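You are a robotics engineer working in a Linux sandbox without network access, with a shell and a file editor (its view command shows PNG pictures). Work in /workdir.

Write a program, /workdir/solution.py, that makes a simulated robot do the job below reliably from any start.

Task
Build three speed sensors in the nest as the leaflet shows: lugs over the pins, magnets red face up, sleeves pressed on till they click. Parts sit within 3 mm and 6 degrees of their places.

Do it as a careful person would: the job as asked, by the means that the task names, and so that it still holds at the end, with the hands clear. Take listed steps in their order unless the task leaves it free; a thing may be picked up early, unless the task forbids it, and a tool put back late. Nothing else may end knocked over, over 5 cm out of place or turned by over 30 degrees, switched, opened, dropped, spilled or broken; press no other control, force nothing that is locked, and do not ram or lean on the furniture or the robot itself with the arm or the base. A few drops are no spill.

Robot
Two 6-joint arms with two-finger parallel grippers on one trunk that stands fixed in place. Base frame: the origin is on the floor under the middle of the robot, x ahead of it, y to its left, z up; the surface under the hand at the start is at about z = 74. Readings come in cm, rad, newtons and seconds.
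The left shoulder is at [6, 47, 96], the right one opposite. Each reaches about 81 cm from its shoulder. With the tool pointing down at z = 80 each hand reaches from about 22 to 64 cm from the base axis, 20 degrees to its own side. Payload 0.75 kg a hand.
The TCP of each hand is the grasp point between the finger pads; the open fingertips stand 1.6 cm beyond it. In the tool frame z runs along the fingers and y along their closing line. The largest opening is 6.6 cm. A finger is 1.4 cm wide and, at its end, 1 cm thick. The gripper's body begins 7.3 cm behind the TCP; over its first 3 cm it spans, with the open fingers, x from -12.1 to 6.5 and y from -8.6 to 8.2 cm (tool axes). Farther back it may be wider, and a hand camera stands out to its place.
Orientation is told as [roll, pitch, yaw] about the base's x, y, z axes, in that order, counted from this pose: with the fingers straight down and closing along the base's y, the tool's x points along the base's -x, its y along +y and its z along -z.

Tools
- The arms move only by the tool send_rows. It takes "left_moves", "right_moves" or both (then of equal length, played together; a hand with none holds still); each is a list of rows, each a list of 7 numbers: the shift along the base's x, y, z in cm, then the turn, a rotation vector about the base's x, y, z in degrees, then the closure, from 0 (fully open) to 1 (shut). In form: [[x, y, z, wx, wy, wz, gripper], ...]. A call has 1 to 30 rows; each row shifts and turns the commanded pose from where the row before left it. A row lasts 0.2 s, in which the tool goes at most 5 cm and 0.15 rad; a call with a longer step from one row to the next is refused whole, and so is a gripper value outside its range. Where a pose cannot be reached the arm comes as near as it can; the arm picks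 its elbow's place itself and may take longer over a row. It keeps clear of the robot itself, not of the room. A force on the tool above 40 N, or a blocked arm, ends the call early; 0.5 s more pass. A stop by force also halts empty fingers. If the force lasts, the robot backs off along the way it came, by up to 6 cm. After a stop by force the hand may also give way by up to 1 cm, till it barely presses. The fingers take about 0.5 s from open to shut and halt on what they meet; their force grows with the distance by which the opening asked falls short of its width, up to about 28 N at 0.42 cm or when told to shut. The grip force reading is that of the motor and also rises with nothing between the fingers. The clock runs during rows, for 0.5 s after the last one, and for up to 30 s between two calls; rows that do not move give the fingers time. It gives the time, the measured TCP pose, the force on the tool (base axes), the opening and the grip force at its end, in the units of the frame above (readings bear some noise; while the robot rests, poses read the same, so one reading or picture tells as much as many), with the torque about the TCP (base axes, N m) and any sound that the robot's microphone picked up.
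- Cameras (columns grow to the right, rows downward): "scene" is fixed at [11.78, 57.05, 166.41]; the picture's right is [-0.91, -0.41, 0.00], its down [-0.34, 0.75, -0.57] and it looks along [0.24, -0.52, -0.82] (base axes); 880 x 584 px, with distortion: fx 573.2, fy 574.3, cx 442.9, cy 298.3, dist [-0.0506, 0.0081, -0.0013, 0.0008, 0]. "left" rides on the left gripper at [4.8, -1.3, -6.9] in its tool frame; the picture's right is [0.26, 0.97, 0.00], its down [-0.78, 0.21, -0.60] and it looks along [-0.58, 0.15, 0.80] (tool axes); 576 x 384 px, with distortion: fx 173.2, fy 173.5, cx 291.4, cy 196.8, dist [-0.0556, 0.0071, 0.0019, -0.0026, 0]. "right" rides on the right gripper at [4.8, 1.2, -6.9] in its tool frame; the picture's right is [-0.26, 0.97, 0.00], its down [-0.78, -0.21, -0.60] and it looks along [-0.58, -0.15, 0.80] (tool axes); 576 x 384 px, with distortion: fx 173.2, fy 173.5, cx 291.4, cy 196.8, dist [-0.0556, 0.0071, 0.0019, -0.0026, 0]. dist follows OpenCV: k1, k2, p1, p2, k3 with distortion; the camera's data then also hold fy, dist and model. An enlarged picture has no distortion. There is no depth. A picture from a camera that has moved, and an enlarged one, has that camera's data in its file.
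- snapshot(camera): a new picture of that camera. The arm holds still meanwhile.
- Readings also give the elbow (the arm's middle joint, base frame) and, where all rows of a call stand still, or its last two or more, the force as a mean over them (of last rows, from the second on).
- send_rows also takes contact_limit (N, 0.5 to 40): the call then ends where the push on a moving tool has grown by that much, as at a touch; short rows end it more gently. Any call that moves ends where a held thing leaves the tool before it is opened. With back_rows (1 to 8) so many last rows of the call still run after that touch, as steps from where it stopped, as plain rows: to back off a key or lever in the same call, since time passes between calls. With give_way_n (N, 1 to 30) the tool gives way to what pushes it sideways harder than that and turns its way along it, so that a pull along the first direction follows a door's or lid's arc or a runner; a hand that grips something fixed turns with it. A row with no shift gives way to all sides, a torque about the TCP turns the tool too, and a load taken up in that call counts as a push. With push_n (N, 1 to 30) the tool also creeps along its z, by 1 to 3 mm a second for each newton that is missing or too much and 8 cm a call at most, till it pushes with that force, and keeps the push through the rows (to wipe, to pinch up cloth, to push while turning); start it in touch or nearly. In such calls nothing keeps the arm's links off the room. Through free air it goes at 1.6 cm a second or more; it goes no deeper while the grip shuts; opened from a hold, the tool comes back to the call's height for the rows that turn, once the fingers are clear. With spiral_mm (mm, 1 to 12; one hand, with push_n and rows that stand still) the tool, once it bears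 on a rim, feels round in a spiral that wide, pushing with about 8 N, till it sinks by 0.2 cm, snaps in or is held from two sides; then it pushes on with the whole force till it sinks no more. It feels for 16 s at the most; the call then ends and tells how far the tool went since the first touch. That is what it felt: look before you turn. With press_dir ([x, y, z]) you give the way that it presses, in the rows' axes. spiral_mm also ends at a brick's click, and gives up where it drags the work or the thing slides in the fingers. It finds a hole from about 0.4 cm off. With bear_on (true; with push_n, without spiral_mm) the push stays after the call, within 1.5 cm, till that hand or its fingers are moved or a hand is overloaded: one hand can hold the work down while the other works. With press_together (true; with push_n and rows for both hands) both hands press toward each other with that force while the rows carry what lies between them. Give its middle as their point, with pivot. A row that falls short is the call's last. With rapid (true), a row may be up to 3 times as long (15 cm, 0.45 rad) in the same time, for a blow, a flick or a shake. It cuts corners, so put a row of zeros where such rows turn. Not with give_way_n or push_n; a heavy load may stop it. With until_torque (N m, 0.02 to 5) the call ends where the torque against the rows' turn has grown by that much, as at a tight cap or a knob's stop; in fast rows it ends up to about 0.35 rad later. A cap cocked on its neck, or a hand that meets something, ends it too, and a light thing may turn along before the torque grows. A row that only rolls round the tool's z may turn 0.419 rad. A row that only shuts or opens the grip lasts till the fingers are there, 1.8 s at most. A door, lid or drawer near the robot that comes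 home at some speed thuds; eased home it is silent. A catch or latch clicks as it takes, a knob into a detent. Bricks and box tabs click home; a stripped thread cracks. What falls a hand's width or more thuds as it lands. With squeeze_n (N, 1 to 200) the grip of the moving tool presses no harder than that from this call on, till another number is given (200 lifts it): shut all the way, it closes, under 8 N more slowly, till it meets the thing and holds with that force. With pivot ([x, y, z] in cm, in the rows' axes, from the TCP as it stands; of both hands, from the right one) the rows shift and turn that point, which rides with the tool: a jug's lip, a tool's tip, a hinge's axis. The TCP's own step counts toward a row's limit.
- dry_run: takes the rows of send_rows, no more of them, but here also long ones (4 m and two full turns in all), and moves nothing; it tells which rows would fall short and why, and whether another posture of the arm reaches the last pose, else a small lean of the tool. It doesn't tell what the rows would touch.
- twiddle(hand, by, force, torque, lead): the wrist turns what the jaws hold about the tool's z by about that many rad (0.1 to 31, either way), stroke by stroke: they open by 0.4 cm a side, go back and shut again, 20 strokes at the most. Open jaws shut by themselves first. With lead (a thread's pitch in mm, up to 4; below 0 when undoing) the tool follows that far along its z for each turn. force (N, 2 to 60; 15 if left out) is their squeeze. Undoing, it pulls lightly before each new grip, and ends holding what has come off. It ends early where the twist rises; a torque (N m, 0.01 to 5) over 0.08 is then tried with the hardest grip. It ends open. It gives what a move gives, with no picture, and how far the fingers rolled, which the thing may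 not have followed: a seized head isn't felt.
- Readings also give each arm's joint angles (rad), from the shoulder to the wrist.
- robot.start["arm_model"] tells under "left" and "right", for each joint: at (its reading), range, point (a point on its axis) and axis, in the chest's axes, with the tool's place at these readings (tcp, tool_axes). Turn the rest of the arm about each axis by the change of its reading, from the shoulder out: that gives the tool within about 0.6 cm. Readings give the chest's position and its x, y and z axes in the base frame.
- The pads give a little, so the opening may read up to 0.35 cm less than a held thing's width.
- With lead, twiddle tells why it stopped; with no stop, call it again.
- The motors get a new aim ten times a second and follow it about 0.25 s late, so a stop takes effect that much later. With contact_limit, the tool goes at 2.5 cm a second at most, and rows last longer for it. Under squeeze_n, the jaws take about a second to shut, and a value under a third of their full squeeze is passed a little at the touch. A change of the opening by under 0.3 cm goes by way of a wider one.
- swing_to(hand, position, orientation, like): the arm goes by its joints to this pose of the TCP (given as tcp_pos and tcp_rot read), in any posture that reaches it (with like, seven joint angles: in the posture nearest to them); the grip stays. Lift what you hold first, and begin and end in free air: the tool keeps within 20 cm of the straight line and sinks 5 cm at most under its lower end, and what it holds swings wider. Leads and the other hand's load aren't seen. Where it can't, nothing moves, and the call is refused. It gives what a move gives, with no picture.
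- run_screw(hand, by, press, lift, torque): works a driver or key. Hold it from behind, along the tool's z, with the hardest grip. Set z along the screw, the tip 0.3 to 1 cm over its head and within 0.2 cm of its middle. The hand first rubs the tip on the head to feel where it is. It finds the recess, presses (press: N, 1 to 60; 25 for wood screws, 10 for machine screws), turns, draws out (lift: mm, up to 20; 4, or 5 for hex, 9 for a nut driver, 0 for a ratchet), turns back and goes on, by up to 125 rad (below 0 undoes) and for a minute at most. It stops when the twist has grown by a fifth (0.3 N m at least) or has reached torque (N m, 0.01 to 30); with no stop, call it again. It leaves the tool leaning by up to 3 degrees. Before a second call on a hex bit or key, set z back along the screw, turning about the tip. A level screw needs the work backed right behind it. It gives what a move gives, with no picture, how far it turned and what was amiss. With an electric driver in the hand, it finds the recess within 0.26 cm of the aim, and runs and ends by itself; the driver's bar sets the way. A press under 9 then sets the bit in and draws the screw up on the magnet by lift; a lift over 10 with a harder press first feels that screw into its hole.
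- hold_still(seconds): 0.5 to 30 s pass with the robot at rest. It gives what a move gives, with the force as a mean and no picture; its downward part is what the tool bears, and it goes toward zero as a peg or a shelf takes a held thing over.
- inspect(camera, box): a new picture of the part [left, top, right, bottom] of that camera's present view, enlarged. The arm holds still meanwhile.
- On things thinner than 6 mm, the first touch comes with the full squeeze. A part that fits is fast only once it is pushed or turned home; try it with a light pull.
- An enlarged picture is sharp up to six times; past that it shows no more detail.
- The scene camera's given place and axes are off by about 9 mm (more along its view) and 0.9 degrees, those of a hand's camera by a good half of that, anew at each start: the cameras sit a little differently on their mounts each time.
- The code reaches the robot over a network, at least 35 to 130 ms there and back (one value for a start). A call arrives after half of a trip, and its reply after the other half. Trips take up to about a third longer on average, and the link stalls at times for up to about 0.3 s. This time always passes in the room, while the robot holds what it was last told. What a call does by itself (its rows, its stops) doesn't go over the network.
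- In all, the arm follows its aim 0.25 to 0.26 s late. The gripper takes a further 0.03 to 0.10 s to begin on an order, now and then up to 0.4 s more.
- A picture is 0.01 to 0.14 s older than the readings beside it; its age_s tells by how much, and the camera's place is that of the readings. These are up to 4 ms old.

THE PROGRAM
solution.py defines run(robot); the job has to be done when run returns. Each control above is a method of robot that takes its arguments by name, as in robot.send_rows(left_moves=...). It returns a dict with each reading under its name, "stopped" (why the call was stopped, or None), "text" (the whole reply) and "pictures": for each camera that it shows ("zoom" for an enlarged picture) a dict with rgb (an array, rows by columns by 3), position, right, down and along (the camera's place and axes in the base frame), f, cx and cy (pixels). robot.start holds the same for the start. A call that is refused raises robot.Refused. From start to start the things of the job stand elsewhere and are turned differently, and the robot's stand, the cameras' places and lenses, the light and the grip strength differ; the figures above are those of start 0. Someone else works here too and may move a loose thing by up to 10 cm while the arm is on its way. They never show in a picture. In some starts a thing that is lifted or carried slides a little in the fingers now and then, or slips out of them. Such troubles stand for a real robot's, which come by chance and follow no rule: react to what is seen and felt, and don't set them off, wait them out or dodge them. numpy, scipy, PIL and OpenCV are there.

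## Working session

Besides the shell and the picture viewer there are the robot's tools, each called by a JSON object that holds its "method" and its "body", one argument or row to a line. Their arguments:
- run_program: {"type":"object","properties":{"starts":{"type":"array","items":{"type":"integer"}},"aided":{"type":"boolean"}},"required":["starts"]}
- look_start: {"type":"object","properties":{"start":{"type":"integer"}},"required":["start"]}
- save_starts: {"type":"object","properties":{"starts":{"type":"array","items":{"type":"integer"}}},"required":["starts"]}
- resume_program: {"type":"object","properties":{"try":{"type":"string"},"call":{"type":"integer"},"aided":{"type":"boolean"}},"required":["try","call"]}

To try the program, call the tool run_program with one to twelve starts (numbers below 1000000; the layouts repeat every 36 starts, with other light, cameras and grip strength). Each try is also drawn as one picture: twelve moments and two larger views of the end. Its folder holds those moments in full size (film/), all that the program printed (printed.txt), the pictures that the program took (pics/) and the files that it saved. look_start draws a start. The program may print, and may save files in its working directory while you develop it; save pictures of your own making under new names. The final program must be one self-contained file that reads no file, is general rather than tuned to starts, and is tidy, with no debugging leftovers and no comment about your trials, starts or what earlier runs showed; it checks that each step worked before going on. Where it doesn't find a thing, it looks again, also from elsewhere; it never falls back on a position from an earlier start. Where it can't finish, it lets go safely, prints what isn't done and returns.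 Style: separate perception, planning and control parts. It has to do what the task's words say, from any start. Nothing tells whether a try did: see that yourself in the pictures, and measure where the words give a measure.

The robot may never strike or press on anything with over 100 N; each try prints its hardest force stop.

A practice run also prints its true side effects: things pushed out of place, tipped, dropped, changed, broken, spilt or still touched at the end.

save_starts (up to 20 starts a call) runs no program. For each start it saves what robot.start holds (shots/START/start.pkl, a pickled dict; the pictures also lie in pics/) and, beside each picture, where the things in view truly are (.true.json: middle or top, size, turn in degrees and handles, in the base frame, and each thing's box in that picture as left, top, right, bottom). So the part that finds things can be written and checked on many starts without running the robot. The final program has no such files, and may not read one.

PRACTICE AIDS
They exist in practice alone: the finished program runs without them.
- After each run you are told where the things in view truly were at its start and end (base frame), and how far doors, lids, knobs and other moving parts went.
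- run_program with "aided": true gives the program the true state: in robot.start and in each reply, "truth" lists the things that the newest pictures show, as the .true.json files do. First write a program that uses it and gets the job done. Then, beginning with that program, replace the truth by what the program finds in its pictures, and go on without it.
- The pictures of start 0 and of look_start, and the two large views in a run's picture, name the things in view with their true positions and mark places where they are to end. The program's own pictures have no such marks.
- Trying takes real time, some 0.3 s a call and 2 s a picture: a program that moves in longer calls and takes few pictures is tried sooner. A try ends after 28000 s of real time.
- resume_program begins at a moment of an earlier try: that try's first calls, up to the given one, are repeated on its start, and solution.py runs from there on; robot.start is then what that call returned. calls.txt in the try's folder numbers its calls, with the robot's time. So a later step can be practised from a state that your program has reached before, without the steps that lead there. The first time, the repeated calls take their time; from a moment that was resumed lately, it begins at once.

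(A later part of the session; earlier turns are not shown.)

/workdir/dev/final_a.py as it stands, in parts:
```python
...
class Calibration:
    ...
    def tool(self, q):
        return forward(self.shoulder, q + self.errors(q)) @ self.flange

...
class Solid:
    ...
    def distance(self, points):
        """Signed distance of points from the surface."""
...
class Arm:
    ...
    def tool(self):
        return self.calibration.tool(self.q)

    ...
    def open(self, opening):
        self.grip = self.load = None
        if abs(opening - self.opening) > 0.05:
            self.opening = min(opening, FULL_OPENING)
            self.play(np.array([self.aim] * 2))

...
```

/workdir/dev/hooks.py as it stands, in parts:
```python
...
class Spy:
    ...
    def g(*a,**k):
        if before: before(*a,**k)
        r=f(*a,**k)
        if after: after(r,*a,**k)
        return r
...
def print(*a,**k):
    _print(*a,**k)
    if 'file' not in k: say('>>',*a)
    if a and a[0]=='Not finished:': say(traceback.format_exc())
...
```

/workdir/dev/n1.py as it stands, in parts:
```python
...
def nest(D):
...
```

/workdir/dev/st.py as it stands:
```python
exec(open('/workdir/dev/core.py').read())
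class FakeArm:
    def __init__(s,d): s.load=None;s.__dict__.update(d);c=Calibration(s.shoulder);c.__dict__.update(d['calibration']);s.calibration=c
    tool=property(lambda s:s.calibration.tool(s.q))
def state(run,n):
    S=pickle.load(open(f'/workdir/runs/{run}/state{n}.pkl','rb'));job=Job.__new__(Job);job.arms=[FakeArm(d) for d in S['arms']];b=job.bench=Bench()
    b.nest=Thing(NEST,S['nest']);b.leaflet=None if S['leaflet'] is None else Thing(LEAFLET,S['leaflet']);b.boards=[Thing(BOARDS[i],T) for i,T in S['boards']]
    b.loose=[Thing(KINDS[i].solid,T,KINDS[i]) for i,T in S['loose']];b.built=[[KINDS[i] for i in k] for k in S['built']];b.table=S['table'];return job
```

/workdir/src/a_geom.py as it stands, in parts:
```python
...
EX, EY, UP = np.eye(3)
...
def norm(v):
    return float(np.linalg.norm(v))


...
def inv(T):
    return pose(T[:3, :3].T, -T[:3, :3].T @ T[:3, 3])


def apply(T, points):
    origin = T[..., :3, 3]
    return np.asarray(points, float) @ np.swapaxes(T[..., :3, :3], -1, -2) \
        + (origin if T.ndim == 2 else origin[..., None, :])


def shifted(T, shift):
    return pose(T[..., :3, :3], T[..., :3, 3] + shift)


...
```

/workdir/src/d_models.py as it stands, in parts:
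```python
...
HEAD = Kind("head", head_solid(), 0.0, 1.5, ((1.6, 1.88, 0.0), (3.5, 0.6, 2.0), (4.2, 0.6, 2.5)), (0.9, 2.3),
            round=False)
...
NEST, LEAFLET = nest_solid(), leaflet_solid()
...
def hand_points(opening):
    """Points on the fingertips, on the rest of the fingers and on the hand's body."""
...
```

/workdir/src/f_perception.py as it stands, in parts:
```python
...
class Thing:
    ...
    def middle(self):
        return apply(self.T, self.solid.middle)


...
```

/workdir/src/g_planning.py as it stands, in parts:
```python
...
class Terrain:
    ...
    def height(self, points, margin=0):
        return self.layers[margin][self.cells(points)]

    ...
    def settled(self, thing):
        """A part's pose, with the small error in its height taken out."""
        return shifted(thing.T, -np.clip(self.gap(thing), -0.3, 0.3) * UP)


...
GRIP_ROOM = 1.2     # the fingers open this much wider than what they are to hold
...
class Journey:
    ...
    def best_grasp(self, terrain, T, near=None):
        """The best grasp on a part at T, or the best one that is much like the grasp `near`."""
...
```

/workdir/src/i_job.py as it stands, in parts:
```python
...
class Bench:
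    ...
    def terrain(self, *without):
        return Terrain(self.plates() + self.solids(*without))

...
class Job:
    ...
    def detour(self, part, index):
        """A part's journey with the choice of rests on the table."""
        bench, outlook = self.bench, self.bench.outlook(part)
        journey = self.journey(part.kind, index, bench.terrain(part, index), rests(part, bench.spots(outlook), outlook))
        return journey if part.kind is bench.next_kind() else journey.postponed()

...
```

```bash
cd /workdir && export OMP_NUM_THREADS=1 && ./lg 033_start155 330 560 'recheck\|STATE\|confirm\|held' | cut -c1-170 | head -70; python3 dev/pv.py 033_start155 264 268 286 288; sed -n 266,282p runs/033_start155/calls.txt | cut -c1-260
```

```text
330 lined: left -0.02 rt [0.2 0.] turn [0.1 0.2 0.1] Fz 3.0 [-0.3 -0.3] [0.3 0.] [-0.1 0.1] [0.5 0.3] [-0.2 0.3]
331 closed 1.72 22.9
333 stop ('[42.23 -5.76 76.5] tilt 0.0 yaw -0', True)
336 #44 find_station nest e0.82 c0.72 n135 moved [0.05 -0.02 0.01] [-0.12 -0.03 -0.03]
343 lined: left 0.05 rt [0.4 -0.2] turn [0.1 0.5 0.2] Fz 3.8 [-0.2 0.6] [-0.1 1.5] [0.3 -0.5] [0.3 0.1] [-0.7 0.6]
349 lowered: left 0.08 rt [-1.1 0.2] turn [0. 0.2 0.6] Fz 6.3 [0.4 -0.2] z76.29 z76.23 z75.65 z75.34 z75.13
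355 #46 fit_station head e0.85 c1.00 n226 moved [-0.06 0.04 -0.04] [-0.1 0.06 0.5]
355 gauge 0 -0.04
355 MOVE head [30.54 -9.75 74.97] tilt 106.9 yaw 89 to 1 stops 289
355 grasp right cost 20.8 d 0.6 lean 13 az -185 q [0.94 0.67 1.65 0.29 0.91 -2.31]
359 grasp right cost 20.8 d 0.6 lean 13 az -185 q [0.94 0.67 1.65 0.29 0.91 -2.31]
369 lined: left -0.00 rt [-0.2 -0.7] turn [-0.1 0.2 0.2] Fz 3.8 [-0.7 1.] [-0.5 0.3] [0.2 -0.1] [0.3 -0.5] [-0.1 0.5]
370 closed 0.48 31.8
372 stop ('[31.26 -12.39 75.5] tilt 90.0 yaw 18', False)
380 lined: left -0.01 rt [-0. 0.9] turn [-0.1 -0.1 0.4] Fz 5.0 [0.3 0.3] [0.6 -0.6] [-0.2 0.4] [-0.4 0.7] [0. -0.7]
382 lowered: left 0.30 rt [0.8 -0.4] turn [0.3 -0.6 0.1] Fz 10.8 [-0. 0.9] z75.15
385 MOVE head [30.09 -10.97 75.14] tilt 89.9 yaw 18 to 1 stops 289
385 grasp right cost 6.6 d 1.88 lean 52 az -72 q [1.22 1.11 0.99 -0.55 1.79 2.6]
388 grasp right cost 6.6 d 1.88 lean 52 az -73 q [1.22 1.12 0.98 -0.55 1.79 2.6]
398 lined: left -0.28 rt [-1.9 0.3] turn [-0.3 0.2 0.2] Fz 1.2 [-0.7 -0.4] [-0.6 0.3] [-0.3 -0.1] [-0.8 -0.3] [-0.1 -0.4]
405 lined: left -0.14 rt [0.1 -0.5] turn [0.5 -0.1 0.] Fz -0.1 [1.6 0.5] [-0.2 -0.2] [-0.3 -0.5] [-0.4 0.1] [-0.2 0.3] [0.6 -0.5]
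406 closed 1.73 22.5
408 stop ('[42.24 1.74 76.5] tilt 0.0 yaw -0', True)
411 #55 find_station nest e0.87 c1.00 n107 moved [-0. -0. -0.06] [0.05 -0.01 -0.]
418 lined: left -0.12 rt [-0.3 -0.4] turn [-0.1 0.3 -0.3] Fz 3.5 [-1.1 1.] [-1.7 -0.4] [0.5 -0.6] [-0.1 0.] [0.1 0.6]
424 lowered: left 0.30 rt [-0. -0.4] turn [0.5 -0.2 -0.6] Fz 10.5 [-0.3 -0.4] [0.2 -0.7] z75.82 z75.56 z75.26 z75.11
425 bear 3 [42.2 2.11 78.07] [-1.1, 1.4, 10.8]
433 #58 fit_station head e0.91 c1.00 n209 moved [0.02 -0.04 -0.03] [0.1 0.01 0.05]
433 gauge 1 -0.03
433 MOVE ring [26.86 -33.47 74.36] tilt 0.0 yaw 0 to 0 stops 2
433 grasp right cost 0.3 d 2.71 lean -7 az 30 q [0.57 0.31 2.38 0.01 0.58 0.04]
435 grasp right cost 0.3 d 2.71 lean -7 az 30 q [0.57 0.31 2.38 0.01 0.58 0.04]
445 lined: left -0.05 rt [-0.2 -0.1] turn [-0.1 0.3 -0.] Fz 6.1 [0. -0.9] [0.1 0.3] [-0.2 -0.2] [-0.6 0.1] [0.7 -0.]
446 closed 2.55 22.3
448 stop ('[42.23 -5.76 77.4] tilt 0.0 yaw -60', True)
450 #63 fit_station head e0.87 c1.00 n189 moved [-0.02 0. -0.09] [-0.02 0.01 0.66]
457 lined: left -0.21 rt [-0.3 -0.3] turn [-0.1 -0. -0.1] Fz 4.0 [-0.6 -0.3] [-1.7 -0.] [0. -0.4] [-0.2 0.] [-0.2 -0.2]
459 lowered: left 1.38 rt [0.9 0.3] turn [0.1 -0.2 -0.] Fz 7.8 [-0.3 -0.3] [0.5 -0.4]
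460 bear 3 [42.03 -5.74 78.25] [-9.1, -8.3, 1.7]
464 lowered: left 0.58 rt [-1.7 -0.8] turn [-0.4 -0.1 0.1] Fz 4.6 z77.73 z77.75
465 bear 3 [42.07 -5.84 77.83] [-3.2, -1.7, 3.8]
469 lowered: left 0.18 rt [-1.5 -0.5] turn [-0.2 -0.2 0.] Fz 2.9 z77.32 z77.34
475 #67 fit_station head e0.86 c0.68 n199 moved [-0.03 -0.01 0.02] [-0.1 0.01 -0.14]
475 #68 top ring e0.77 c1.00 n155 moved [-0.02 -0.03 -0.] [0.65 0.35 0.]
475 gauge 0 -0.0
475 MOVE ring [56.83 -8.43 74.34] tilt 0.0 yaw 0 to 1 stops 2
475 grasp right cost 0.7 d 2.71 lean 22 az 30 q [0.67 1.02 0.97 -0.08 0.76 0.19]
477 grasp right cost 0.7 d 2.71 lean 22 az 30 q [0.67 1.02 0.97 -0.08 0.76 0.19]
487 lined: left -0.01 rt [-0.2 -0.5] turn [-0.3 -0. -0.2] Fz 3.7 [0.5 0.3] [-0. 0.7] [-0.8 -0.2] [-0.8 -0.6] [-1.3 -0.1]
488 closed 2.58 22.3
490 stop ('[42.24 1.74 77.4] tilt 0.0 yaw 30', True)
492 #73 fit_station head e0.87 c1.00 n196 moved [-0. -0.06 -0.07] [0.07 0.06 0.03]
498 lined: left 0.10 rt [0.1 0.4] turn [-0.1 -0. -0.1] Fz 4.0 [-0.9 -0.9] [0.5 0.1] [-0.4 0.] [-0.3 -0.6]
506 lowered: left 0.11 rt [0.7 0.3] turn [0.5 -0.6 -0.1] Fz 9.1 [0.1 0.4] [-0.1 0.5] z78.33 z77.93 z77.58 z77.43 z77.30 z77.29
512 #75 fit_station head e0.84 c0.65 n198 moved [0.01 -0.04 -0.05] [0.11 0.04 0.13]
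512 #76 top ring e0.81 c0.89 n156 moved [0. -0. 0.] [-0.38 0.02 0.]
512 gauge 1 0.0
512 MOVE ring [55.82 -2.72 74.36] tilt 0.0 yaw 0 to 2 stops 2
512 grasp right cost 4.4 d 2.71 lean 30 az 36 q [0.75 1.06 0.94 -0.11 0.63 0.19]
514 grasp right cost 4.8 d 2.71 lean 30 az 30 q [0.77 1.08 0.89 -0.19 0.67 0.36]
524 lined: left -0.08 rt [-0.8 0.6] turn [-0.1 0.4 -0.3] Fz 3.4 [-0.8 -0.3] [0.6 -0.2] [-0.3 -0.1] [-0.2 -0.9] [0. 0.5]
525 closed 2.55 22.1
527 stop ('[42.25 9.24 77.4] tilt 0.0 yaw 15', True)
529 #81 fit_station head e0.87 c1.00 n193 moved [0.04 -0.08 -0.03] [0.08 0.02 0.28]
536 lined: left -0.10 rt [-0.2 0.1] turn [-0.1 -0.2 -0.] Fz 4.0 [-1. -1.1] [0.4 0.3] [-0.3 0.2] [-0.8 -0.1] [-0.8 -0.2]
543 lowered: left 0.14 rt [-0.1 0.5] turn [0.1 -0.2 -0.] Fz 7.1 [-0.2 0.1] [0.5 0.1] z78.46 z78.09 z77.91 z77.40 z77.36
549 #83 fit_station head e0.93 c0.71 n189 moved [0.04 -0.03 -0.01] [0.12 -0.01 0.01]
549 #84 top ring e0.77 c0.89 n154 moved [0. -0.03 -0.04] [-0.06 0.2 -0.]
549 gauge 2 -0.04
549 MOVE magnet [46.52 40.83 75.4] tilt 0.0 yaw 0 to 2 stops 1
266 700.0 s send_rows
267 702.0 s send_rows
268 702.0 s inspect
269 704.3 s send_rows
270 705.3 s send_rows
271 706.4 s send_rows
272 707.3 s send_rows
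273 708.3 s send_rows
274 710.3 s send_rows
275 711.2 s send_rows
276 712.2 s send_rows
277 713.1 s send_rows
278 714.1 s send_rows
279 716.7 s send_rows
280 720.2 s send_rows
281 721.7 s send_rows
282 721.8 s inspect
```

View /tmp/m.png

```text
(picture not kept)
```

```bash
cd /workdir && cat src/g_planning.py src/h_control.py
```

```text
# ======================================================================================
# PLANNING: room to move, viewpoints, routes and grasps
# ======================================================================================

SAFE_HEIGHT = TABLE + 7.6       # above every part, also one that has not been seen


class Terrain:
    """The height of everything on the bench, widened by several margins."""
    CELL, CORNER, SHAPE = 0.2, np.array([-10.0, -80.0]), (560, 800)
    MARGINS = (0.0, 0.2, 0.6, 1.0, 1.6, 3.0)
    BARE = ((0, 0.05), (1, 0.15), (2, 0.45))    # for tips, fingers and body: margin's index, room below
    TIGHT = ((1, 0.05), (2, 0.3), (3, 0.8))
    EASY = ((2, 0.05), (3, 0.5), (4, 1.8))
    WIDE = ((4, 1.0), (4, 1.0), (5, 2.0))

    def __init__(self, things):
        x = self.CORNER[0] + self.CELL * np.arange(self.SHAPE[0], dtype=np.float32)[:, None]
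        heights = (np.full(self.SHAPE, TABLE) + 10 * (x < 17.5)).astype(np.float32)     # with the robot's stand
        for shoulder in SHOULDERS.values():
            cv2.circle(heights, [int(k) for k in self.cells(shoulder)[::-1]], round(9 / self.CELL), 102, -1)
        for thing in things:
            points = apply(thing.T, thing.solid.surface)
            np.maximum.at(heights, self.cells(points), points[:, 2].astype(np.float32))
        self.layers = [heights]
        if not any(thing.solid is LEAFLET for thing in things):     # keep off wherever it may stand
            heights = np.maximum(heights, TABLE + np.clip(2 * (x - 54), 0, 27)).astype(np.float32)
        for step in np.diff(self.MARGINS):
            heights = cv2.dilate(heights, disc(round(step / self.CELL)))
            self.layers.append(heights)

    def cells(self, points):
        return tuple(np.clip(((points[..., k] - self.CORNER[k]) / self.CELL + 0.5).astype(np.int32),
                             0, self.SHAPE[k] - 1) for k in (0, 1))

    def height(self, points, margin=0):
        return self.layers[margin][self.cells(points)]

    def room(self, tools, opening, needs, floor=TABLE, load=None):
        """By how much the hand, and a load of points, could sink at each of the tool poses."""
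        groups = list(zip(hand_points(round(opening, 1)), needs))
        room = np.full(len(tools), np.inf)
        for points, (margin, below) in groups + ([] if load is None else [(load, needs[0])]):
            places = apply(tools, points)
            room = np.minimum(room, (places[..., 2] - np.maximum(self.height(places, margin), floor)).min(1) - below)
        return room

    def floors(self, place):
        """The heights on which a part near a place may stand, lowest first."""
        near = self.height(place + np.c_[(*grid(*[np.arange(-2, 2.1, 0.4)] * 2, [0.0]),)])
        levels, counts = np.unique(near.round(1), return_counts=True)
        return [float(level) for level in levels[counts >= min(8, counts.max())]]

    def gap(self, thing):
        """How far a part seems to float above what it stands on."""
        points = apply(thing.T, thing.solid.surface)
        return np.percentile(points[:, 2] - self.height(points), 0.3)

    def settled(self, thing):
        """A part's pose, with the small error in its height taken out."""
        return shifted(thing.T, -np.clip(self.gap(thing), -0.3, 0.3) * UP)


def viewpoints(arm, terrain, point, distances):
    """Tool poses from which an arm's camera has a free view of a point: poses, joints, sight lines, costs."""
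    turn, lean, aside, distance = grid(np.arange(-100, 101, 20) * DEG, np.arange(-20, 51, 10) * DEG,
                                       (-0.45, 0, 0.45), distances)
    R = tool_axes(heading(point - arm.shoulder) + turn, lean)
    rays = (R @ unit(np.c_[np.full(len(R), -0.16), aside, np.ones(len(R))])[..., None])[..., 0]
    tools = pose(R, point - rays * distance[:, None] - R @ arm.mount[:3, 3])
    q = inverse(arm.shoulder, tools)
    way = point - rays[:, None] * np.arange(5.0, 20)[:, None]
    good = (joint_room(q) > 0.03) & (rays[:, 2] < -0.6) & (terrain.height(way) < way[..., 2] - 2).all(1)
    good[good] = terrain.room(tools[good], FULL_OPENING, terrain.WIDE, SAFE_HEIGHT) > 0
    costs = 0.4 * np.abs(aside) + 2 * (distance / distances[0] - 1) + 0.2 * np.abs(q - arm.q).max(1)
    return tools[good], q[good], rays[good], costs[good]


def best_viewpoint(arm, terrain, point, distance, slant, others=()):
    """A viewpoint about `slant` off the vertical that differs from other views, and its cost."""
    tools, _, rays, costs = viewpoints(arm, terrain, point, distance * np.array([1, 1.15, 1.35, 1.6]))
    if not len(tools):
        return None, np.inf
    costs = costs + 1.5 * np.abs(np.arccos(-rays[:, 2]) - slant)
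    for view in others:
        costs += 4 * np.maximum(0.7 - np.arccos(np.clip(rays @ unit(point - view.eye), -1, 1)), 0)
    return tools[costs.argmin()], costs.min()


def novel_viewpoint(arm, terrain, point, earlier):
    """The viewpoint whose joint angles differ most from the earlier ones."""
    tools, q, rays, _ = viewpoints(arm, terrain, point, (23, 27, 32))
    gaps = np.linalg.norm((q[:, None] - np.array(earlier)) * [2, 2, 2, 1, 1.5, 0.6], axis=2).min(1)
    return tools[(gaps - 10 * (rays[:, 2] > -0.76)).argmax()]


def joint_line(corners):
    """Joint angles all along straight lines from corner to corner."""
    legs = [np.linspace(a, b, int(np.abs(b - a).max() / 0.025) + 2)[1:] for a, b in zip(corners, corners[1:])]
    return np.vstack([corners[0], *legs])


def route(arm, terrain, goal):
    """Joint angles along the way to a tool pose, higher and closer to the robot where need be."""
    ends, best = (arm.tool, goal), (-np.inf, None)
    for rise, draw in ((0, 0), (2, 0), (4, 0), (4, 5), (8, 3), (8, 10), (14, 8), (14, 16), (22, 14)):
        vias = []
        for T in ends:
            outward = unit((T[:3, 3] - arm.shoulder) * [1, 1, 0])
            spare = np.clip((T[:3, 3] - arm.shoulder) @ outward - 36, 0, draw)
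            vias.append(shifted(T, rise * UP - spare * outward))
        corners = inverse(arm.shoulder, np.array([ends[0], *vias, ends[1]]))
        corners[1:3] = np.clip(corners[1:3], JOINT_LOW, JOINT_HIGH) if rise else corners[[0, 3]]
        path = joint_line(corners)
        room = terrain.room(forward(arm.shoulder, path), arm.width, terrain.WIDE, SAFE_HEIGHT - 0.8, arm.load)
        shortfall = room.min() - min(room[0], room[-1], 0)
        if shortfall > -0.15:
            return path
        best = max(best, (shortfall, path), key=lambda pair: pair[0])
    return best[1]


def hover_over(arm, tool):
    """A tool pose raised till the hand and its load are clear of all parts."""
    points = np.vstack([*hand_points(round(arm.width, 1)), *([] if arm.load is None else [arm.load])])
    return shifted(tool, max(SAFE_HEIGHT + 1.2 - apply(tool, points)[:, 2].min(), 0) * UP)


def peek(arm, terrain, tool, thing):
    """A pose above a tool pose, shifted as little as lets the camera see a thing past the fingers and their load."""
    shifts = np.column_stack(grid(np.arange(-8, 9), np.arange(-8, 9), (0, 2)))
    hover = hover_over(arm, tool)
    tools = shifted(hover, shifts)
    local = apply(inv(hover @ arm.mount), apply(thing.T, thing.solid.creases[::9, :3]) - shifts[:, None])
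    hidden = behind_hulls(local, hand_hulls(arm.width, arm.load, arm.mount, 0.3))
    hidden |= (np.abs(local[..., :2]) > [1.0, 0.8] * local[..., 2:]).any(-1)
    barred = joint_room(inverse(arm.shoulder, tools)) < 0
    barred |= terrain.room(tools, arm.width, terrain.EASY, load=arm.load) < 0
    return tools[(16 * hidden.mean(1) + 0.4 * np.linalg.norm(shifts, axis=1) + 99 * barred).argmin()]


def work_costs(arm, terrain, tools, opening, fine=False):
    """How awkward each tool pose is; infinite where it is out of reach or obstructed.
    Fine work calls for a well bent elbow and for a hand that leans less."""
    rows = np.flatnonzero((tools[:, 2, 2] < -np.cos((56 if fine else 79) * DEG)) & (np.abs(tools[:, 2, 1]) < 0.6))
    q = inverse(arm.shoulder, tools[rows])
    rows, q = rows[joint_room(q) > 0], q[joint_room(q) > 0]
    costs = np.full(len(tools), np.inf)
    costs[rows] = (10 if fine else 2.5) * ramp(q[:, 2], 0.97, 0.5) + ramp(q[:, 4], 0.5, 0.22) \
        + 2 * np.arccos(np.clip(-tools[rows, 2, 2], -1, 1)) ** 2 + 4 * np.abs(tools[rows, 2, 1]) \
        + 0.1 * np.abs(q[:, 5]) + 0.1 * np.abs(q[:, 3]) + 0.5 * np.maximum(tools[rows, 2, 0], 0)
    costs[rows[joint_room(inverse(arm.shoulder, shifted(tools[rows], 7 * UP))) < -0.05]] = np.inf
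    rows = np.flatnonzero(np.isfinite(costs))
    for needs, penalty in ((terrain.BARE, np.inf), (terrain.TIGHT, 5.0), (terrain.EASY, 1.5)):
        cramped = terrain.room(tools[rows], opening, needs) < 0
        costs[rows[cramped]] += penalty
        rows = rows[~cramped]
    return costs


def best_press(arms, terrain, point, opening, axis):
    """The arm and the tool pose that best bring the fingertips down on the face of a part,
    one of them on its high side if its axis is tilted."""
    turn, lean = grid(np.arange(24) * 15 * DEG, np.arange(0, 41, 5) * DEG)
    R, corner = tool_axes(turn, lean), FINGERTIP + 0.5 * np.minimum(lean / 0.1, 1)[:, None] * EX
    tools = pose(R, point - (R @ corner[..., None])[..., 0])
    awry = np.abs(R[:, :, 1] @ np.cross(axis, UP))
    costs = np.array([work_costs(arm, terrain, tools, opening, True) + 2 * lean + 30 * awry for arm in arms])
    side, best = np.unravel_index(costs.argmin(), costs.shape)
    return arms[side], tools[best]


SPINS = pose(spin(2, np.arange(24) * 15 * DEG))
GRIP_ROOM = 1.2     # the fingers open this much wider than what they are to hold


@functools.cache
def grasps(kind):
    """Tool poses in a part's frame (spins x sorts), and for each sort the diameter held and a cost.

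    All spins of a sort are equally good for a round part; for others each spin is a sort of its own.
    """
    pitch, hold = grid(np.arange(-180, 180, 7.5) * DEG, np.arange(len(kind.holds)))
    height, diameter, cost = np.array(kind.holds)[hold].T
    cost = cost + 8 * ((diameter < 1) & (pitch < -26 * DEG))    # the fingers would hide the part from the camera
    R = tool_axes(0 * pitch, pitch)
    pad = FINGERTIP + np.c_[0.26 * np.sin(2 * pitch), 0 * pitch, -0.35 * np.sin(pitch) ** 4]
    on_axis = (height - 0.1 * np.cos(pitch) ** 3)[:, None] * UP
    tools = SPINS[:, None] @ pose(R, on_axis - (R @ pad[..., None])[..., 0])
    if kind.round:
        return tools, diameter, cost
    tools, diameter, cost = tools.reshape(-1, 4, 4), np.tile(diameter, len(SPINS)), np.tile(cost, len(SPINS))
    free = [kind.solid.distance(apply(T, np.vstack(hand_points(round(d + 0.3, 1))[:2]))).min() > 0.1
            for T, d in zip(tools, diameter)]
    return tools[None, free], diameter[free], cost[free]


def squared(kind, T, across):
    """The pose of a round part, turned about its own axis so that its y is nearest to `across`."""
    if not kind.round:
        return T
    return T @ pose(spin(2, heading(across @ T[:3, :3]) - np.pi / 2))


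def placed_grasps(kind, T):
    """The grasps on a part at pose T, and how far each has been raised to keep the fingertips off its floor."""
    tools, diameters, _ = grasps(kind)
    tools = T @ tools
    tips = tools[..., 2, :] @ [*FINGERTIP, 1] - 0.5 * np.abs(tools[..., 2, 0]) \
        - (0.2 + (diameters + GRIP_ROOM) / 2) * np.abs(tools[..., 2, 1])
    lifts = np.maximum(np.percentile(apply(T, kind.solid.surface)[:, 2], 0.3) + 0.08 - tips, 0)
    return shifted(tools, lifts[..., None] * UP), lifts


def grasp_costs(arm, terrain, kind, T, fine=False, most_lift=0.32):
    """The cost of each grasp (spins x sorts) on a part at pose T."""
    (tools, lifts), diameters = placed_grasps(kind, T), grasps(kind)[1]
    costs = np.full(lifts.shape, np.inf)
    for diameter in set(diameters):
        some = (diameters == diameter) & (lifts < most_lift)
        costs[some] = work_costs(arm, terrain, tools[some], diameter + GRIP_ROOM, fine) + 10 * lifts[some]
    return costs


def likeness(tools, other):
    """How nearly each tool pose puts the fingers and the hand where another one does, from 0 to 1."""
    apart = np.linalg.norm(tools[..., :3, 3] - other[:3, 3], axis=-1)
    fingers, hand = np.abs(tools[..., :3, 1] @ other[:3, 1]), tools[..., :3, 2] @ other[:3, 2]
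    return ramp(apart, 4, 2) * ramp(fingers, 0.7, 1) * (0.6 + 0.4 * ramp(hand, 0.95, 1))


def grip_cost(arms, terrain, part):
    """The cost of the easiest grasp on a loose part."""
    T = squared(part.kind, terrain.settled(part), np.cross(UP, part.T[:3, 2]) + 1e-6 * EY)
    return min(grasp_costs(arm, terrain, part.kind, T).min() for arm in arms)


@dataclass
class Stop:
    """A pose that a part may be taken to: its seat, or a rest on the way, which has a cost."""
    T: np.ndarray
    terrain: Terrain
    cost: float = 0.0

    @property
    def is_seat(self):
        return not self.cost

    @property
    def play(self):
        """How far above this pose a part may be let go."""
        return 0.2 if self.is_seat else 0.35


def seats(kind, station, terrain):
    seat = station @ pose(None, kind.seat * UP)
    flipped = seat @ pose(spin(0, np.pi), 2 * kind.solid.middle[2] * UP)
    return [Stop(T, terrain) for T in ([seat, flipped] if kind.reversible else [seat])]


def rests(part, spots, terrain):
    kind, turns = part.kind, SPINS[::2, :3, :3]
    if kind.round:
        lying = spin(1, (104 if part.T[2, 2] < -0.8 else 90) * DEG)     # let go early, it drops onto its side
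        ways = [(np.eye(3), 0), (spin(0, np.pi), 0.5), *((R @ lying, 2) for R in turns)]
    else:
        lying = head_on_flank(np.copysign(1, part.T[2, 1]))
        ways = [(R, 0) for R in turns] + [(R @ lying, 2) for R in turns if part.T[2, 2] < 0.8]
    return [Stop(kind.solid.resting(R, spot, TABLE), terrain, 4 + cost + risk)
            for spot, cost in spots for R, risk in ways]


@dataclass
class Grasp:
    cost: float
    arm: object
    tool: np.ndarray        # in the part's frame
    diameter: float


class Journey:
    """The cheapest ways for a part into its seat, from stop to stop.

    handling: the cost of each arm, stop and sort of grasp; onward: the cost from each stop to the seat;
    shunned: tool poses at which a grasp has failed.
    """

    def __init__(self, arms, kind, stops, shunned):
        self.arms, self.kind, self.stops, self.shunned = arms, kind, stops, shunned
        self.handling = np.array([[grasp_costs(arm, stop.terrain, kind, stop.T, stop.is_seat, 0.16).min(0)
                                   for stop in stops] for arm in arms])
        fees = np.array([stop.cost for stop in stops])
        self.onward = np.where(fees > 0, np.inf, 0)
        for _ in range(2):
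            self.onward = np.where(fees > 0, fees + (self.handling + self.in_hand()[:, None]).min((0, 2)), 0)

    def in_hand(self):
        """For each arm and sort of grasp, the cost to the seat once the part is lifted."""
        return (self.handling + self.onward[:, None]).min(1) + grasps(self.kind)[2]

    def postponed(self):
        """This journey, with a rest as its next stop."""
        self.onward[self.onward == 0] = np.inf
        return self

    def best_grasp(self, terrain, T, near=None):
        """The best grasp on a part at T, or the best one that is much like the grasp `near`."""
        square = squared(self.kind, T, np.cross(UP, T[:3, 2]) + 1e-6 * EY)
        tools, diameters, options = inv(T) @ placed_grasps(self.kind, square)[0], grasps(self.kind)[1], []
        for arm, in_hand in zip(self.arms, self.in_hand()):
            if near is None or near.arm is arm:
                costs = grasp_costs(arm, terrain, self.kind, square) + in_hand
                costs += sum(6 * likeness(T @ tools, tool) for tool in self.shunned)
                if near is not None:
                    costs += np.linalg.norm((tools - near.tool)[..., :3, :3], axis=(2, 3))
                best = np.unravel_index(costs.argmin(), costs.shape)
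                options.append(Grasp(costs[best], arm, tools[best], diameters[best[1]]))
        return min(options, key=lambda grasp: grasp.cost)

    def best_stop(self, arm, held, opening):
        """Where to take a part that sits at `held` in the tool's frame: its pose there, and whether
        that is its seat; None if there is no such place."""
        tools = (SPINS if self.kind.round else SPINS[:1]) @ inv(squared(self.kind, held, EY))
        costs = self.onward[:, None] + [work_costs(arm, stop.terrain, shifted(stop.T @ tools, stop.play * UP),
                                                   opening, stop.is_seat) for stop in self.stops]
        row, turn = np.unravel_index(costs.argmin(), costs.shape)
        stop = self.stops[row]
        return (stop.T @ tools[turn] @ held, stop.is_seat) if np.isfinite(costs[row, turn]) else None


# ======================================================================================
# CONTROL: one arm with its gripper and its camera
# ======================================================================================

class Setback(Exception):
    """A step went wrong in a way that calls for a new look and a new try."""


class Blocked(Setback):
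    """The arm has been stopped."""


class Lost(Setback):
    """The part has left the fingers."""


class Arm:
    """An arm, steered by its joints. Each joint sags below its aim and follows it only beyond a
    dead band, so the aim is kept that far in the lead. The robot takes only changes of the aim;
    where the aim itself lies is learnt from where the arm comes to rest."""
    FRICTION = np.array([[3, 6, 4.5, 3, 4, 4], [0, 8.8, 4.5, 1, 1, 0]]) / 1000     # unloaded, and per load
    SAG = np.array([0, 15, 6, 8.5, 6, 5]) / 1000
    STIFFNESS = np.array([43, 265, 227, 10, 37, 10.4]) * 100      # N cm per rad
    SQUEEZE, STEP = 25, 0.45

    def __init__(self, robot, side):
        self.robot, self.side, self.shoulder = robot, side, SHOULDERS[side]
        self.calibration = Calibration(self.shoulder)
        self.opening, self.snapped = FULL_OPENING, False
        self.grip = self.load = None        # the width of what is held, and points on it in the tool's frame
        self.note(robot.start)
        self.aim, self.lead = self.slack_aim(self.q), np.zeros(6)
        self.lens = {key: value for key, value in robot.start["pictures"][side].items() if key != "rgb"}
        self.frame = np.array(robot.start["pictures"][side]["rgb"].shape[1::-1])
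        u, _, v = np.linalg.svd(np.array([self.lens[axis] for axis in ("right", "down", "along")]).T)
        self.mount = inv(forward(self.shoulder, self.q)) @ pose(u @ v, self.lens["position"])
        self.gains = np.ones(3, np.float32)

    def note(self, reply):
        axes = Rotation.from_euler("xyz", reply[self.side + "_tcp_rot"]).as_matrix() @ DOWN
        self.q = inverse(self.shoulder, pose(axes, reply[self.side + "_tcp_pos"]))
        self.width, self.push, self.reply = reply[self.side + "_width"], reply[self.side + "_wrist_force"][2], reply

    @property
    def tool(self):
        return self.calibration.tool(self.q)

    # ---- camera

    def enlarge(self, point, half):
        """An enlarged picture that shows `half` cm above and below a point in the tool's frame."""
        local = apply(inv(self.mount), point)
        slopes = local[:2] / max(local[2], 1)
        centre = slopes * (1 + self.lens["dist"][0] * min(slopes @ slopes, 3)) * self.lens["f"]
        size = np.clip(half / norm(local) * self.lens["f"] / self.frame[1], 1 / 12, 0.49) * self.frame
        centre = np.clip(centre + [self.lens["cx"], self.lens["cy"]], size, self.frame - size)
        box = [float(edge) for edge in (*(centre - size), *(centre + size))]
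        picture = self.robot.inspect(camera=self.side, box=box)["pictures"]["zoom"]
        return dict(picture, rgb=picture["rgb"] * self.gains)

    def view(self, point, half, of_load=False):
        picture = self.enlarge(apply(inv(self.tool), point), half)
        hulls = hand_hulls(self.width, None if of_load else self.load, self.mount, 0.05)
        return View(picture, self.tool @ self.mount, hulls, point)

    # ---- motion

    def play(self, aims):
        """Sends joint aims as rows. Raises a Setback if they are cut short."""
        for first in range(0, len(aims), 30):
            batch = np.vstack([self.aim, aims[first:first + 30]])
            poses = forward(self.shoulder, batch)
            rows = [[*step[:3], *step[3:] / DEG, 1 - self.opening / FULL_OPENING]
                    for step in difference(poses[1:], poses[:-1])]
            self.note(self.robot.send_rows(**{self.side + "_moves": np.array(rows).tolist()}, squeeze_n=self.SQUEEZE))
            stopped, text = self.reply["stopped"], self.reply["text"]
            self.aim = self.q if stopped else self.slack_aim(self.q) if "out of reach" in text else batch[-1]
            self.snapped |= "snap" in text or "click" in text
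            if self.grip is not None and (self.width < 0.25 or "left the tool" in text):
                self.grip = self.load = None
                raise Lost("the part has slipped out of the fingers")
            if stopped or "out of reach" in text:
                raise Blocked(f"the {self.side} arm was stopped: {stopped or 'out of reach'}")

    def slack_aim(self, q):
        """The aim at which the motors just hold the arm at q."""
        return q - self.SAG * joint_loads(self.shoulder, q)

    def follow(self, path, pace):
        """Moves through free air along a dense path of joint readings, at most `pace` cm a row."""
        poses = forward(self.shoulder, path)
        steps = difference(poses[1:], poses[:-1])
        lengths = np.maximum(np.linalg.norm(steps[:, :3], axis=1), 36 * np.linalg.norm(steps[:, 3:], axis=1))
        along = np.r_[0, np.cumsum(lengths + 1e-9)]
        speeds = np.ones(int(along[-1] / pace) + 3)
        speeds[[0, -1]], speeds[-2] = 0.35, 0.7
        start, aims, lead = self.q, [], self.aim - self.slack_aim(self.q)
        for mark in np.cumsum(speeds) / speeds.sum() * along[-1]:
            q = np.array([np.interp(mark, along, column) for column in path.T])
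            band = self.FRICTION[0] + self.FRICTION[1] * np.abs(joint_loads(self.shoulder, q))
            lead = np.clip(lead + 8 * (q - start), -band, band)
            aims, start = aims + [self.slack_aim(q) + lead], q
        self.play(self.eased(aims + aims[-1:]))
        self.aim = self.aim + 0.5 * np.clip(self.q - path[-1], -0.04, 0.04)
        self.lead = self.aim - self.q

    def eased(self, aims):
        """Aims, with more of them put in wherever a row would be too long."""
        rows = [self.aim]
        for aim in aims:
            step = difference(*forward(self.shoulder, np.array([aim, rows[-1]])))
            rows += list(np.linspace(rows[-1], aim, int(max(norm(step[:3]) / 4.2, norm(step[3:]) / 0.125)) + 2)[1:])
        return np.array(rows[1:])

    def travel(self, path):
        """Follows a planned route of true joint angles."""
        readings = path - self.calibration.errors(path - self.calibration.offsets)
        goal = self.calibration.joints(forward(self.shoulder, path[-1]))
        share = np.linspace(0, 1, len(path))[:, None]
        readings += (1 - share) * (self.q - readings[0]) + share * (goal - readings[-1])
        self.follow(readings, 3.0 if self.grip is None else 2.2)

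    def glide(self, *goals):
        """Moves the tool in straight lines from pose to pose."""
        poses = np.array([nudged(start, share * difference(goal, start))
                          for start, goal in zip((self.tool, *goals), goals) for share in np.linspace(0, 1, 12)[1:]])
        self.follow(np.vstack([self.q, self.calibration.joints(poses)]), 1.2)

    def rise(self):
        """Goes straight up till the hand and its load are clear of all parts."""
        hover = hover_over(self, self.tool)
        if hover[2, 3] > self.tool[2, 3] + 1:
            self.glide(hover)

    def offset(self, goal, point):
        """The place of a point that rides with the tool, counted from where it is in a tool pose."""
        return apply(self.tool, point) - apply(goal, point)

    def descent(self, q, point, nod):
        """Joint rates that take a point down by 1 cm, and those that shift it with the elbow at rest.
        The arm only runs true while all its pitch joints turn; for that the tool may have to `nod`."""
        slopes = self.calibration.slopes(q, point)
        others, down = np.linalg.pinv(slopes * [1, 1, 0, 1, 1, 1]), np.r_[-UP, 0, 0, 0]
        bend = np.linalg.lstsq(slopes, down, 1e-3)[0][2]
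        if nod:
            bend = max(bend, 0.008 / np.sin(max(q[2] + ARM_BEND - np.pi / 2, 0.3) / 2))
        return others @ (down - bend * slopes[:, 2]) + bend * np.eye(6)[2], others[:, :3]

    def sink(self, drop, miss, point):
        """One step down that also takes out some of a sideways miss, if one is given. No joint turns
        back through its dead band but the waist, which gets a kick and is then left slack."""
        waist, outward = self.q[0], direction(self.q[0])
        rates, shifts = self.descent(self.q, point, miss.any())
        way = drop * rates - shifts @ (miss * [1, 1, 0] - 0.45 * (miss @ outward) * outward)
        need = way[0] * (abs(way[0]) > 0.0006)
        aims = self.aim + np.outer([0.7, 1], way * (way * rates > 0))
        aims[:, 0] = waist + np.array([np.sign(need) * self.FRICTION[0, 0] + 1.6 * need, need])
        self.play(self.eased(aims))
        self.aim[0] += 0.4 * (self.q[0] - waist - need)

    def lower(self, goal, point=FINGERTIP, clear=0.0, patience=1.5):
        """Sinks to a tool pose, or till it pushes or lags by `patience`; tells how far short of it the hand is.
        It steers `point` while that is more than `clear` above its goal, and then leaves it to be guided."""
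        lag, offset = 0.0, self.offset(goal, point)
        for _ in range(30):
            if offset[2] < 0.1 or lag >= patience * ramp(self.push, 18, 10):
                break
            drop = offset[2] / np.ceil(offset[2] / min(self.STEP, 1.2 * patience))
            self.sink(drop, np.clip(offset, -0.3, 0.3) * (offset[2] > clear), point)
            height, offset = offset[2], self.offset(goal, point)
            lag = max(lag + drop - (height - offset[2]), 0)
            if lag < 0.08:
                self.lead = self.aim - self.q
        return offset[2]

    def line_up(self, goal, tolerance, point=FINGERTIP):
        """Comes down to a tool pose from straight above, anew if it ends beside it; tells how far off it is."""
        q, run_up = self.calibration.joints(goal), 4 * self.STEP
        nod = self.calibration.slopes(q, point)[3:] @ self.descent(q, point, True)[0]
        far, near = (turned(goal, -height * nod, apply(goal, point)) for height in (2 * run_up, run_up))
        for attempt in range(4):
            top = max(self.offset(goal, point)[2], 2 * run_up)
            self.glide(*(shifted(T, height * UP) for T, height in ((far, top), (far, 2 * run_up), (near, run_up))))
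            short = self.lower(goal, point)
            miss = norm(self.offset(goal, point)[:2]) if short < 0.3 else short
            if miss < tolerance or attempt and short >= 0.3:
                break
        return miss

    def bear(self, force):
        """Lets the fingertips push straight down with a force (N)."""
        aim = self.q + self.lead - force * self.calibration.slopes(self.q, FINGERTIP)[2] / self.STIFFNESS
        self.play(self.eased(np.linspace(self.aim, aim, int(np.abs(aim - self.aim).max() / 0.015) + 2)[1:]))

    def wiggle(self, twist):
        """Works the hand to and fro about the vertical through its fingertips."""
        turn = twist * np.linalg.pinv(self.calibration.slopes(self.q, FINGERTIP), 1e-3)[:, 5]
        self.play(self.eased(self.aim + np.outer((1, 0, -1, 0) * 2, turn)))

    def pull_free(self):
        """Draws a held part up a little, and twists it loose from whatever it is wedged on."""
        self.glide(shifted(self.tool, 0.4 * UP))
        self.wiggle(7 * DEG)

    def ease_in(self, goal, mouth, point, is_square=lambda: True):
        """Lowers a held part, whose guide begins `mouth` above its goal. Where it catches it is
        wiggled under a light push, unless it has missed the guide or no longer sits square."""
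        for _ in range(4):
            short = self.lower(shifted(goal, -0.15 * UP), point, mouth, 0.33) - 0.15
            if short < 0.1 or norm(self.offset(goal, point)[:2]) > (0.12 if short > mouth - 0.3 else 0.45):
                return
            self.bear(3.2)
            self.wiggle(4 * DEG)
            if not is_square() or self.offset(goal, point)[2] > short - 0.15:
                return

    def push_till_snap(self, limit):
        """Pushes down harder and harder, till there is a snap or the force (N) is at its limit."""
        for force in np.arange(4, limit + 1, 4):
            if not self.snapped:
                self.bear(force)

    # ---- gripper

    def open(self, opening):
        self.grip = self.load = None
        if abs(opening - self.opening) > 0.05:
            self.opening = min(opening, FULL_OPENING)
            self.play(np.array([self.aim] * 2))

    def close(self):
        self.opening = 0.0
        self.play(np.array([self.aim] * 3))
```

```bash
cd /workdir && export OMP_NUM_THREADS=1 && cat dev/st.py; ls runs/033_start155 | grep state | tr '\n' ' '; grep -n "def hand_points" -A22 src/d_models.py; grep -n "^HEAD" -B3 -A12 src/d_models.py; grep -n "def distance" -A10 src/c_solid.py
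```

```text
exec(open('/workdir/dev/core.py').read())
class FakeArm:
    def __init__(s,d): s.load=None;s.__dict__.update(d);c=Calibration(s.shoulder);c.__dict__.update(d['calibration']);s.calibration=c
    tool=property(lambda s:s.calibration.tool(s.q))
def state(run,n):
    S=pickle.load(open(f'/workdir/runs/{run}/state{n}.pkl','rb'));job=Job.__new__(Job);job.arms=[FakeArm(d) for d in S['arms']];b=job.bench=Bench()
    b.nest=Thing(NEST,S['nest']);b.leaflet=None if S['leaflet'] is None else Thing(LEAFLET,S['leaflet']);b.boards=[Thing(BOARDS[i],T) for i,T in S['boards']]
    b.loose=[Thing(KINDS[i].solid,T,KINDS[i]) for i,T in S['loose']];b.built=[[KINDS[i] for i in k] for k in S['built']];b.table=S['table'];return job
state184.pkl state220.pkl state249.pkl state251.pkl state279.pkl state318.pkl state355.pkl state385.pkl state433.pkl state475.pkl state512.pkl state549.pkl state590.pkl state629.pkl state668.pkl state706.pkl state744.pkl state782.pkl state842.pkl state903.pkl state932.pkl 178:def hand_points(opening):
179-    """Points on the fingertips, on the rest of the fingers and on the hand's body."""
180-    def fingers(depths, step):
181-        one = np.vstack([box_points(*finger_section(opening, d), FINGERTIP[2] - d, step) for d in depths])
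182-        return np.vstack([one, one * [1, -1, 1]])
183-
184-    blocks = [((-3.5, 3.5), (-8.6, 8.6), (-7.3, -10.5)), ((-1, 1), (-6, 6), (-7.3,)),
185-              ((3.5, 6.5), (-2.5, 2.5), (-6.0, -9.0)), ((-12.1, -5.5), (-2.5, 2.5), (-8.5, -13.5)),
186-              ((-4, 4), (-4, 4), (-14, -19, -24))]
187-    body = np.vstack([box_points(xs, ys, z, 1.8 if z > -9 else 3.5) for xs, ys, zs in blocks for z in zs])
188-    return fingers((0, 0.45, 0.9), 0.55), fingers((1.6, 2.6, 3.8, 5.2, 6.8), 1.4), body
117-    reversible: bool = False
118-
119-
120:HEAD = Kind("head", head_solid(), 0.0, 1.5, ((1.6, 1.88, 0.0), (3.5, 0.6, 2.0), (4.2, 0.6, 2.5)), (0.9, 2.3),
121-            round=False)
122-RING = Kind("ring", ring_solid(), 0.9, 2.31, ((0.4, 2.71, 0.0),), (0.8, 2.15), reversible=True)
123-MAGNET = Kind("magnet", magnet_solid(), 2.31, 5.0, ((0.4, 1.7, 0.0),), (0.8, 1.0))
124-COIL = Kind("coil", coil_solid(), 3.11, 5.0, ((0.8, 1.64, 0.0),), (1.6, 1.0), reversible=True)
125-SLEEVE = Kind("sleeve", sleeve_solid(), 1.7, 4.71, ((1.7, 2.46, 0.0), (2.6, 2.46, 0.2)), (3.56, 0.3))
126-KINDS = (HEAD, RING, MAGNET, COIL, SLEEVE)      # in the leaflet's order
127-NEST, LEAFLET = nest_solid(), leaflet_solid()
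128-BOARDS = (board_solid(16, [(-4.5, 0.22)], rail=True), board_solid(18, [(-6, 0.85), (0, 0.22), (6, 0.85)]))
129-
130-FINGERTIP = np.array([0.32, 0, 1.56])       # midway between the tips' edges, in the tool's frame
131-
132-
64:    def distance(self, points):
65-        """Signed distance of points from the surface."""
66-        cx, cy, hx, hy, corner, low, high, bore = self.bodies.T
67-        p = np.asarray(points, np.float32)[..., None]
68-        x, y, z = p[..., 0, :] - cx, p[..., 1, :] - cy, p[..., 2, :]
69-        a, b = np.abs(x) - (hx - corner), np.abs(y) - (hy - corner)
70-        side = np.sqrt(np.maximum(a, 0) ** 2 + np.maximum(b, 0) ** 2) + np.minimum(np.maximum(a, b), 0)
71-        side, end = np.maximum(side - corner, bore - np.sqrt(x * x + y * y)), np.maximum(low - z, z - high)
72-        outside = np.sqrt(np.maximum(side, 0) ** 2 + np.maximum(end, 0) ** 2)
73-        return (outside + np.minimum(np.maximum(side, end), 0)).min(-1)
74-
```

```bash
cd /workdir && export OMP_NUM_THREADS=1 && cat > dev/v13.py <<'E'
exec(open('/workdir/dev/st.py').read())
job=state('033_start155',251);b=job.bench;b.failed_grasps=[];b.used_spots=[]
part=min(b.loose,key=lambda t:norm(t.middle[:2]-[30.4,-9.9]));part.T=shifted(part.T,[-0.09,0.11,0.05])
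j=job.detour(part,0);ter=b.terrain(part);T=ter.settled(part);g=j.best_grasp(ter,T);tool=T@g.tool
print(g.cost,g.arm.side,g.diameter,tool[:3,2],tool[:3,1],tool[:3,3],'axis',T[:3,2],'lug',T[:3,0])
for up in np.arange(0,3,0.25):
    t=shifted(tool,up*UP);P=hand_points(round(g.diameter+GRIP_ROOM,1))
    print(up,[round(float(HEAD.solid.distance(apply(inv(T)@t,p)).min()),2) for p in P],[round(float((apply(t,p)[:,2]-ter.height(apply(t,p))).min()),2) for p in P], [round(float(NEST.distance(apply(inv(b.nest.T)@t,p)).min()),2) for p in P])
E
python3 dev/v13.py
```

```text
14.109638227007977 right 1.88 [ 0.532 -0.    -0.847] [0.086 0.995 0.054] [29.915 -9.043 76.367] axis [-0.951  0.098 -0.292] lug [0.007 0.954 0.299]
0.0 [0.19, 0.7, 6.17] [0.52, 1.67, 3.87] [4.91, 5.57, 10.73]
0.25 [0.15, 0.88, 6.38] [0.77, 1.92, 4.12] [4.93, 5.67, 10.92]
0.5 [0.08, 1.08, 6.58] [1.02, 2.17, 4.37] [4.96, 5.77, 11.12]
0.75 [0.04, 1.28, 6.8] [1.27, 2.42, 4.62] [5.01, 5.81, 11.32]
1.0 [-0.02, 1.46, 7.01] [1.52, 2.67, 4.87] [5.07, 5.87, 11.52]
1.25 [0.15, 1.6, 7.23] [1.77, 2.92, 5.12] [5.14, 5.93, 11.73]
1.5 [0.33, 1.75, 7.44] [2.02, 3.17, 5.37] [5.22, 6.01, 11.93]
1.75 [0.48, 1.92, 7.66] [2.27, 3.42, 5.62] [5.31, 6.09, 12.14]
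2.0 [0.64, 2.1, 7.89] [2.52, 3.67, 5.87] [5.41, 6.19, 12.35]
2.25 [0.82, 2.29, 8.11] [2.77, 3.92, 6.12] [5.47, 6.29, 12.56]
2.5 [1.0, 2.49, 8.34] [3.02, 4.17, 6.37] [5.52, 6.4, 12.77]
2.75 [1.17, 2.69, 8.56] [3.27, 4.42, 6.62] [5.58, 6.52, 12.98]
```

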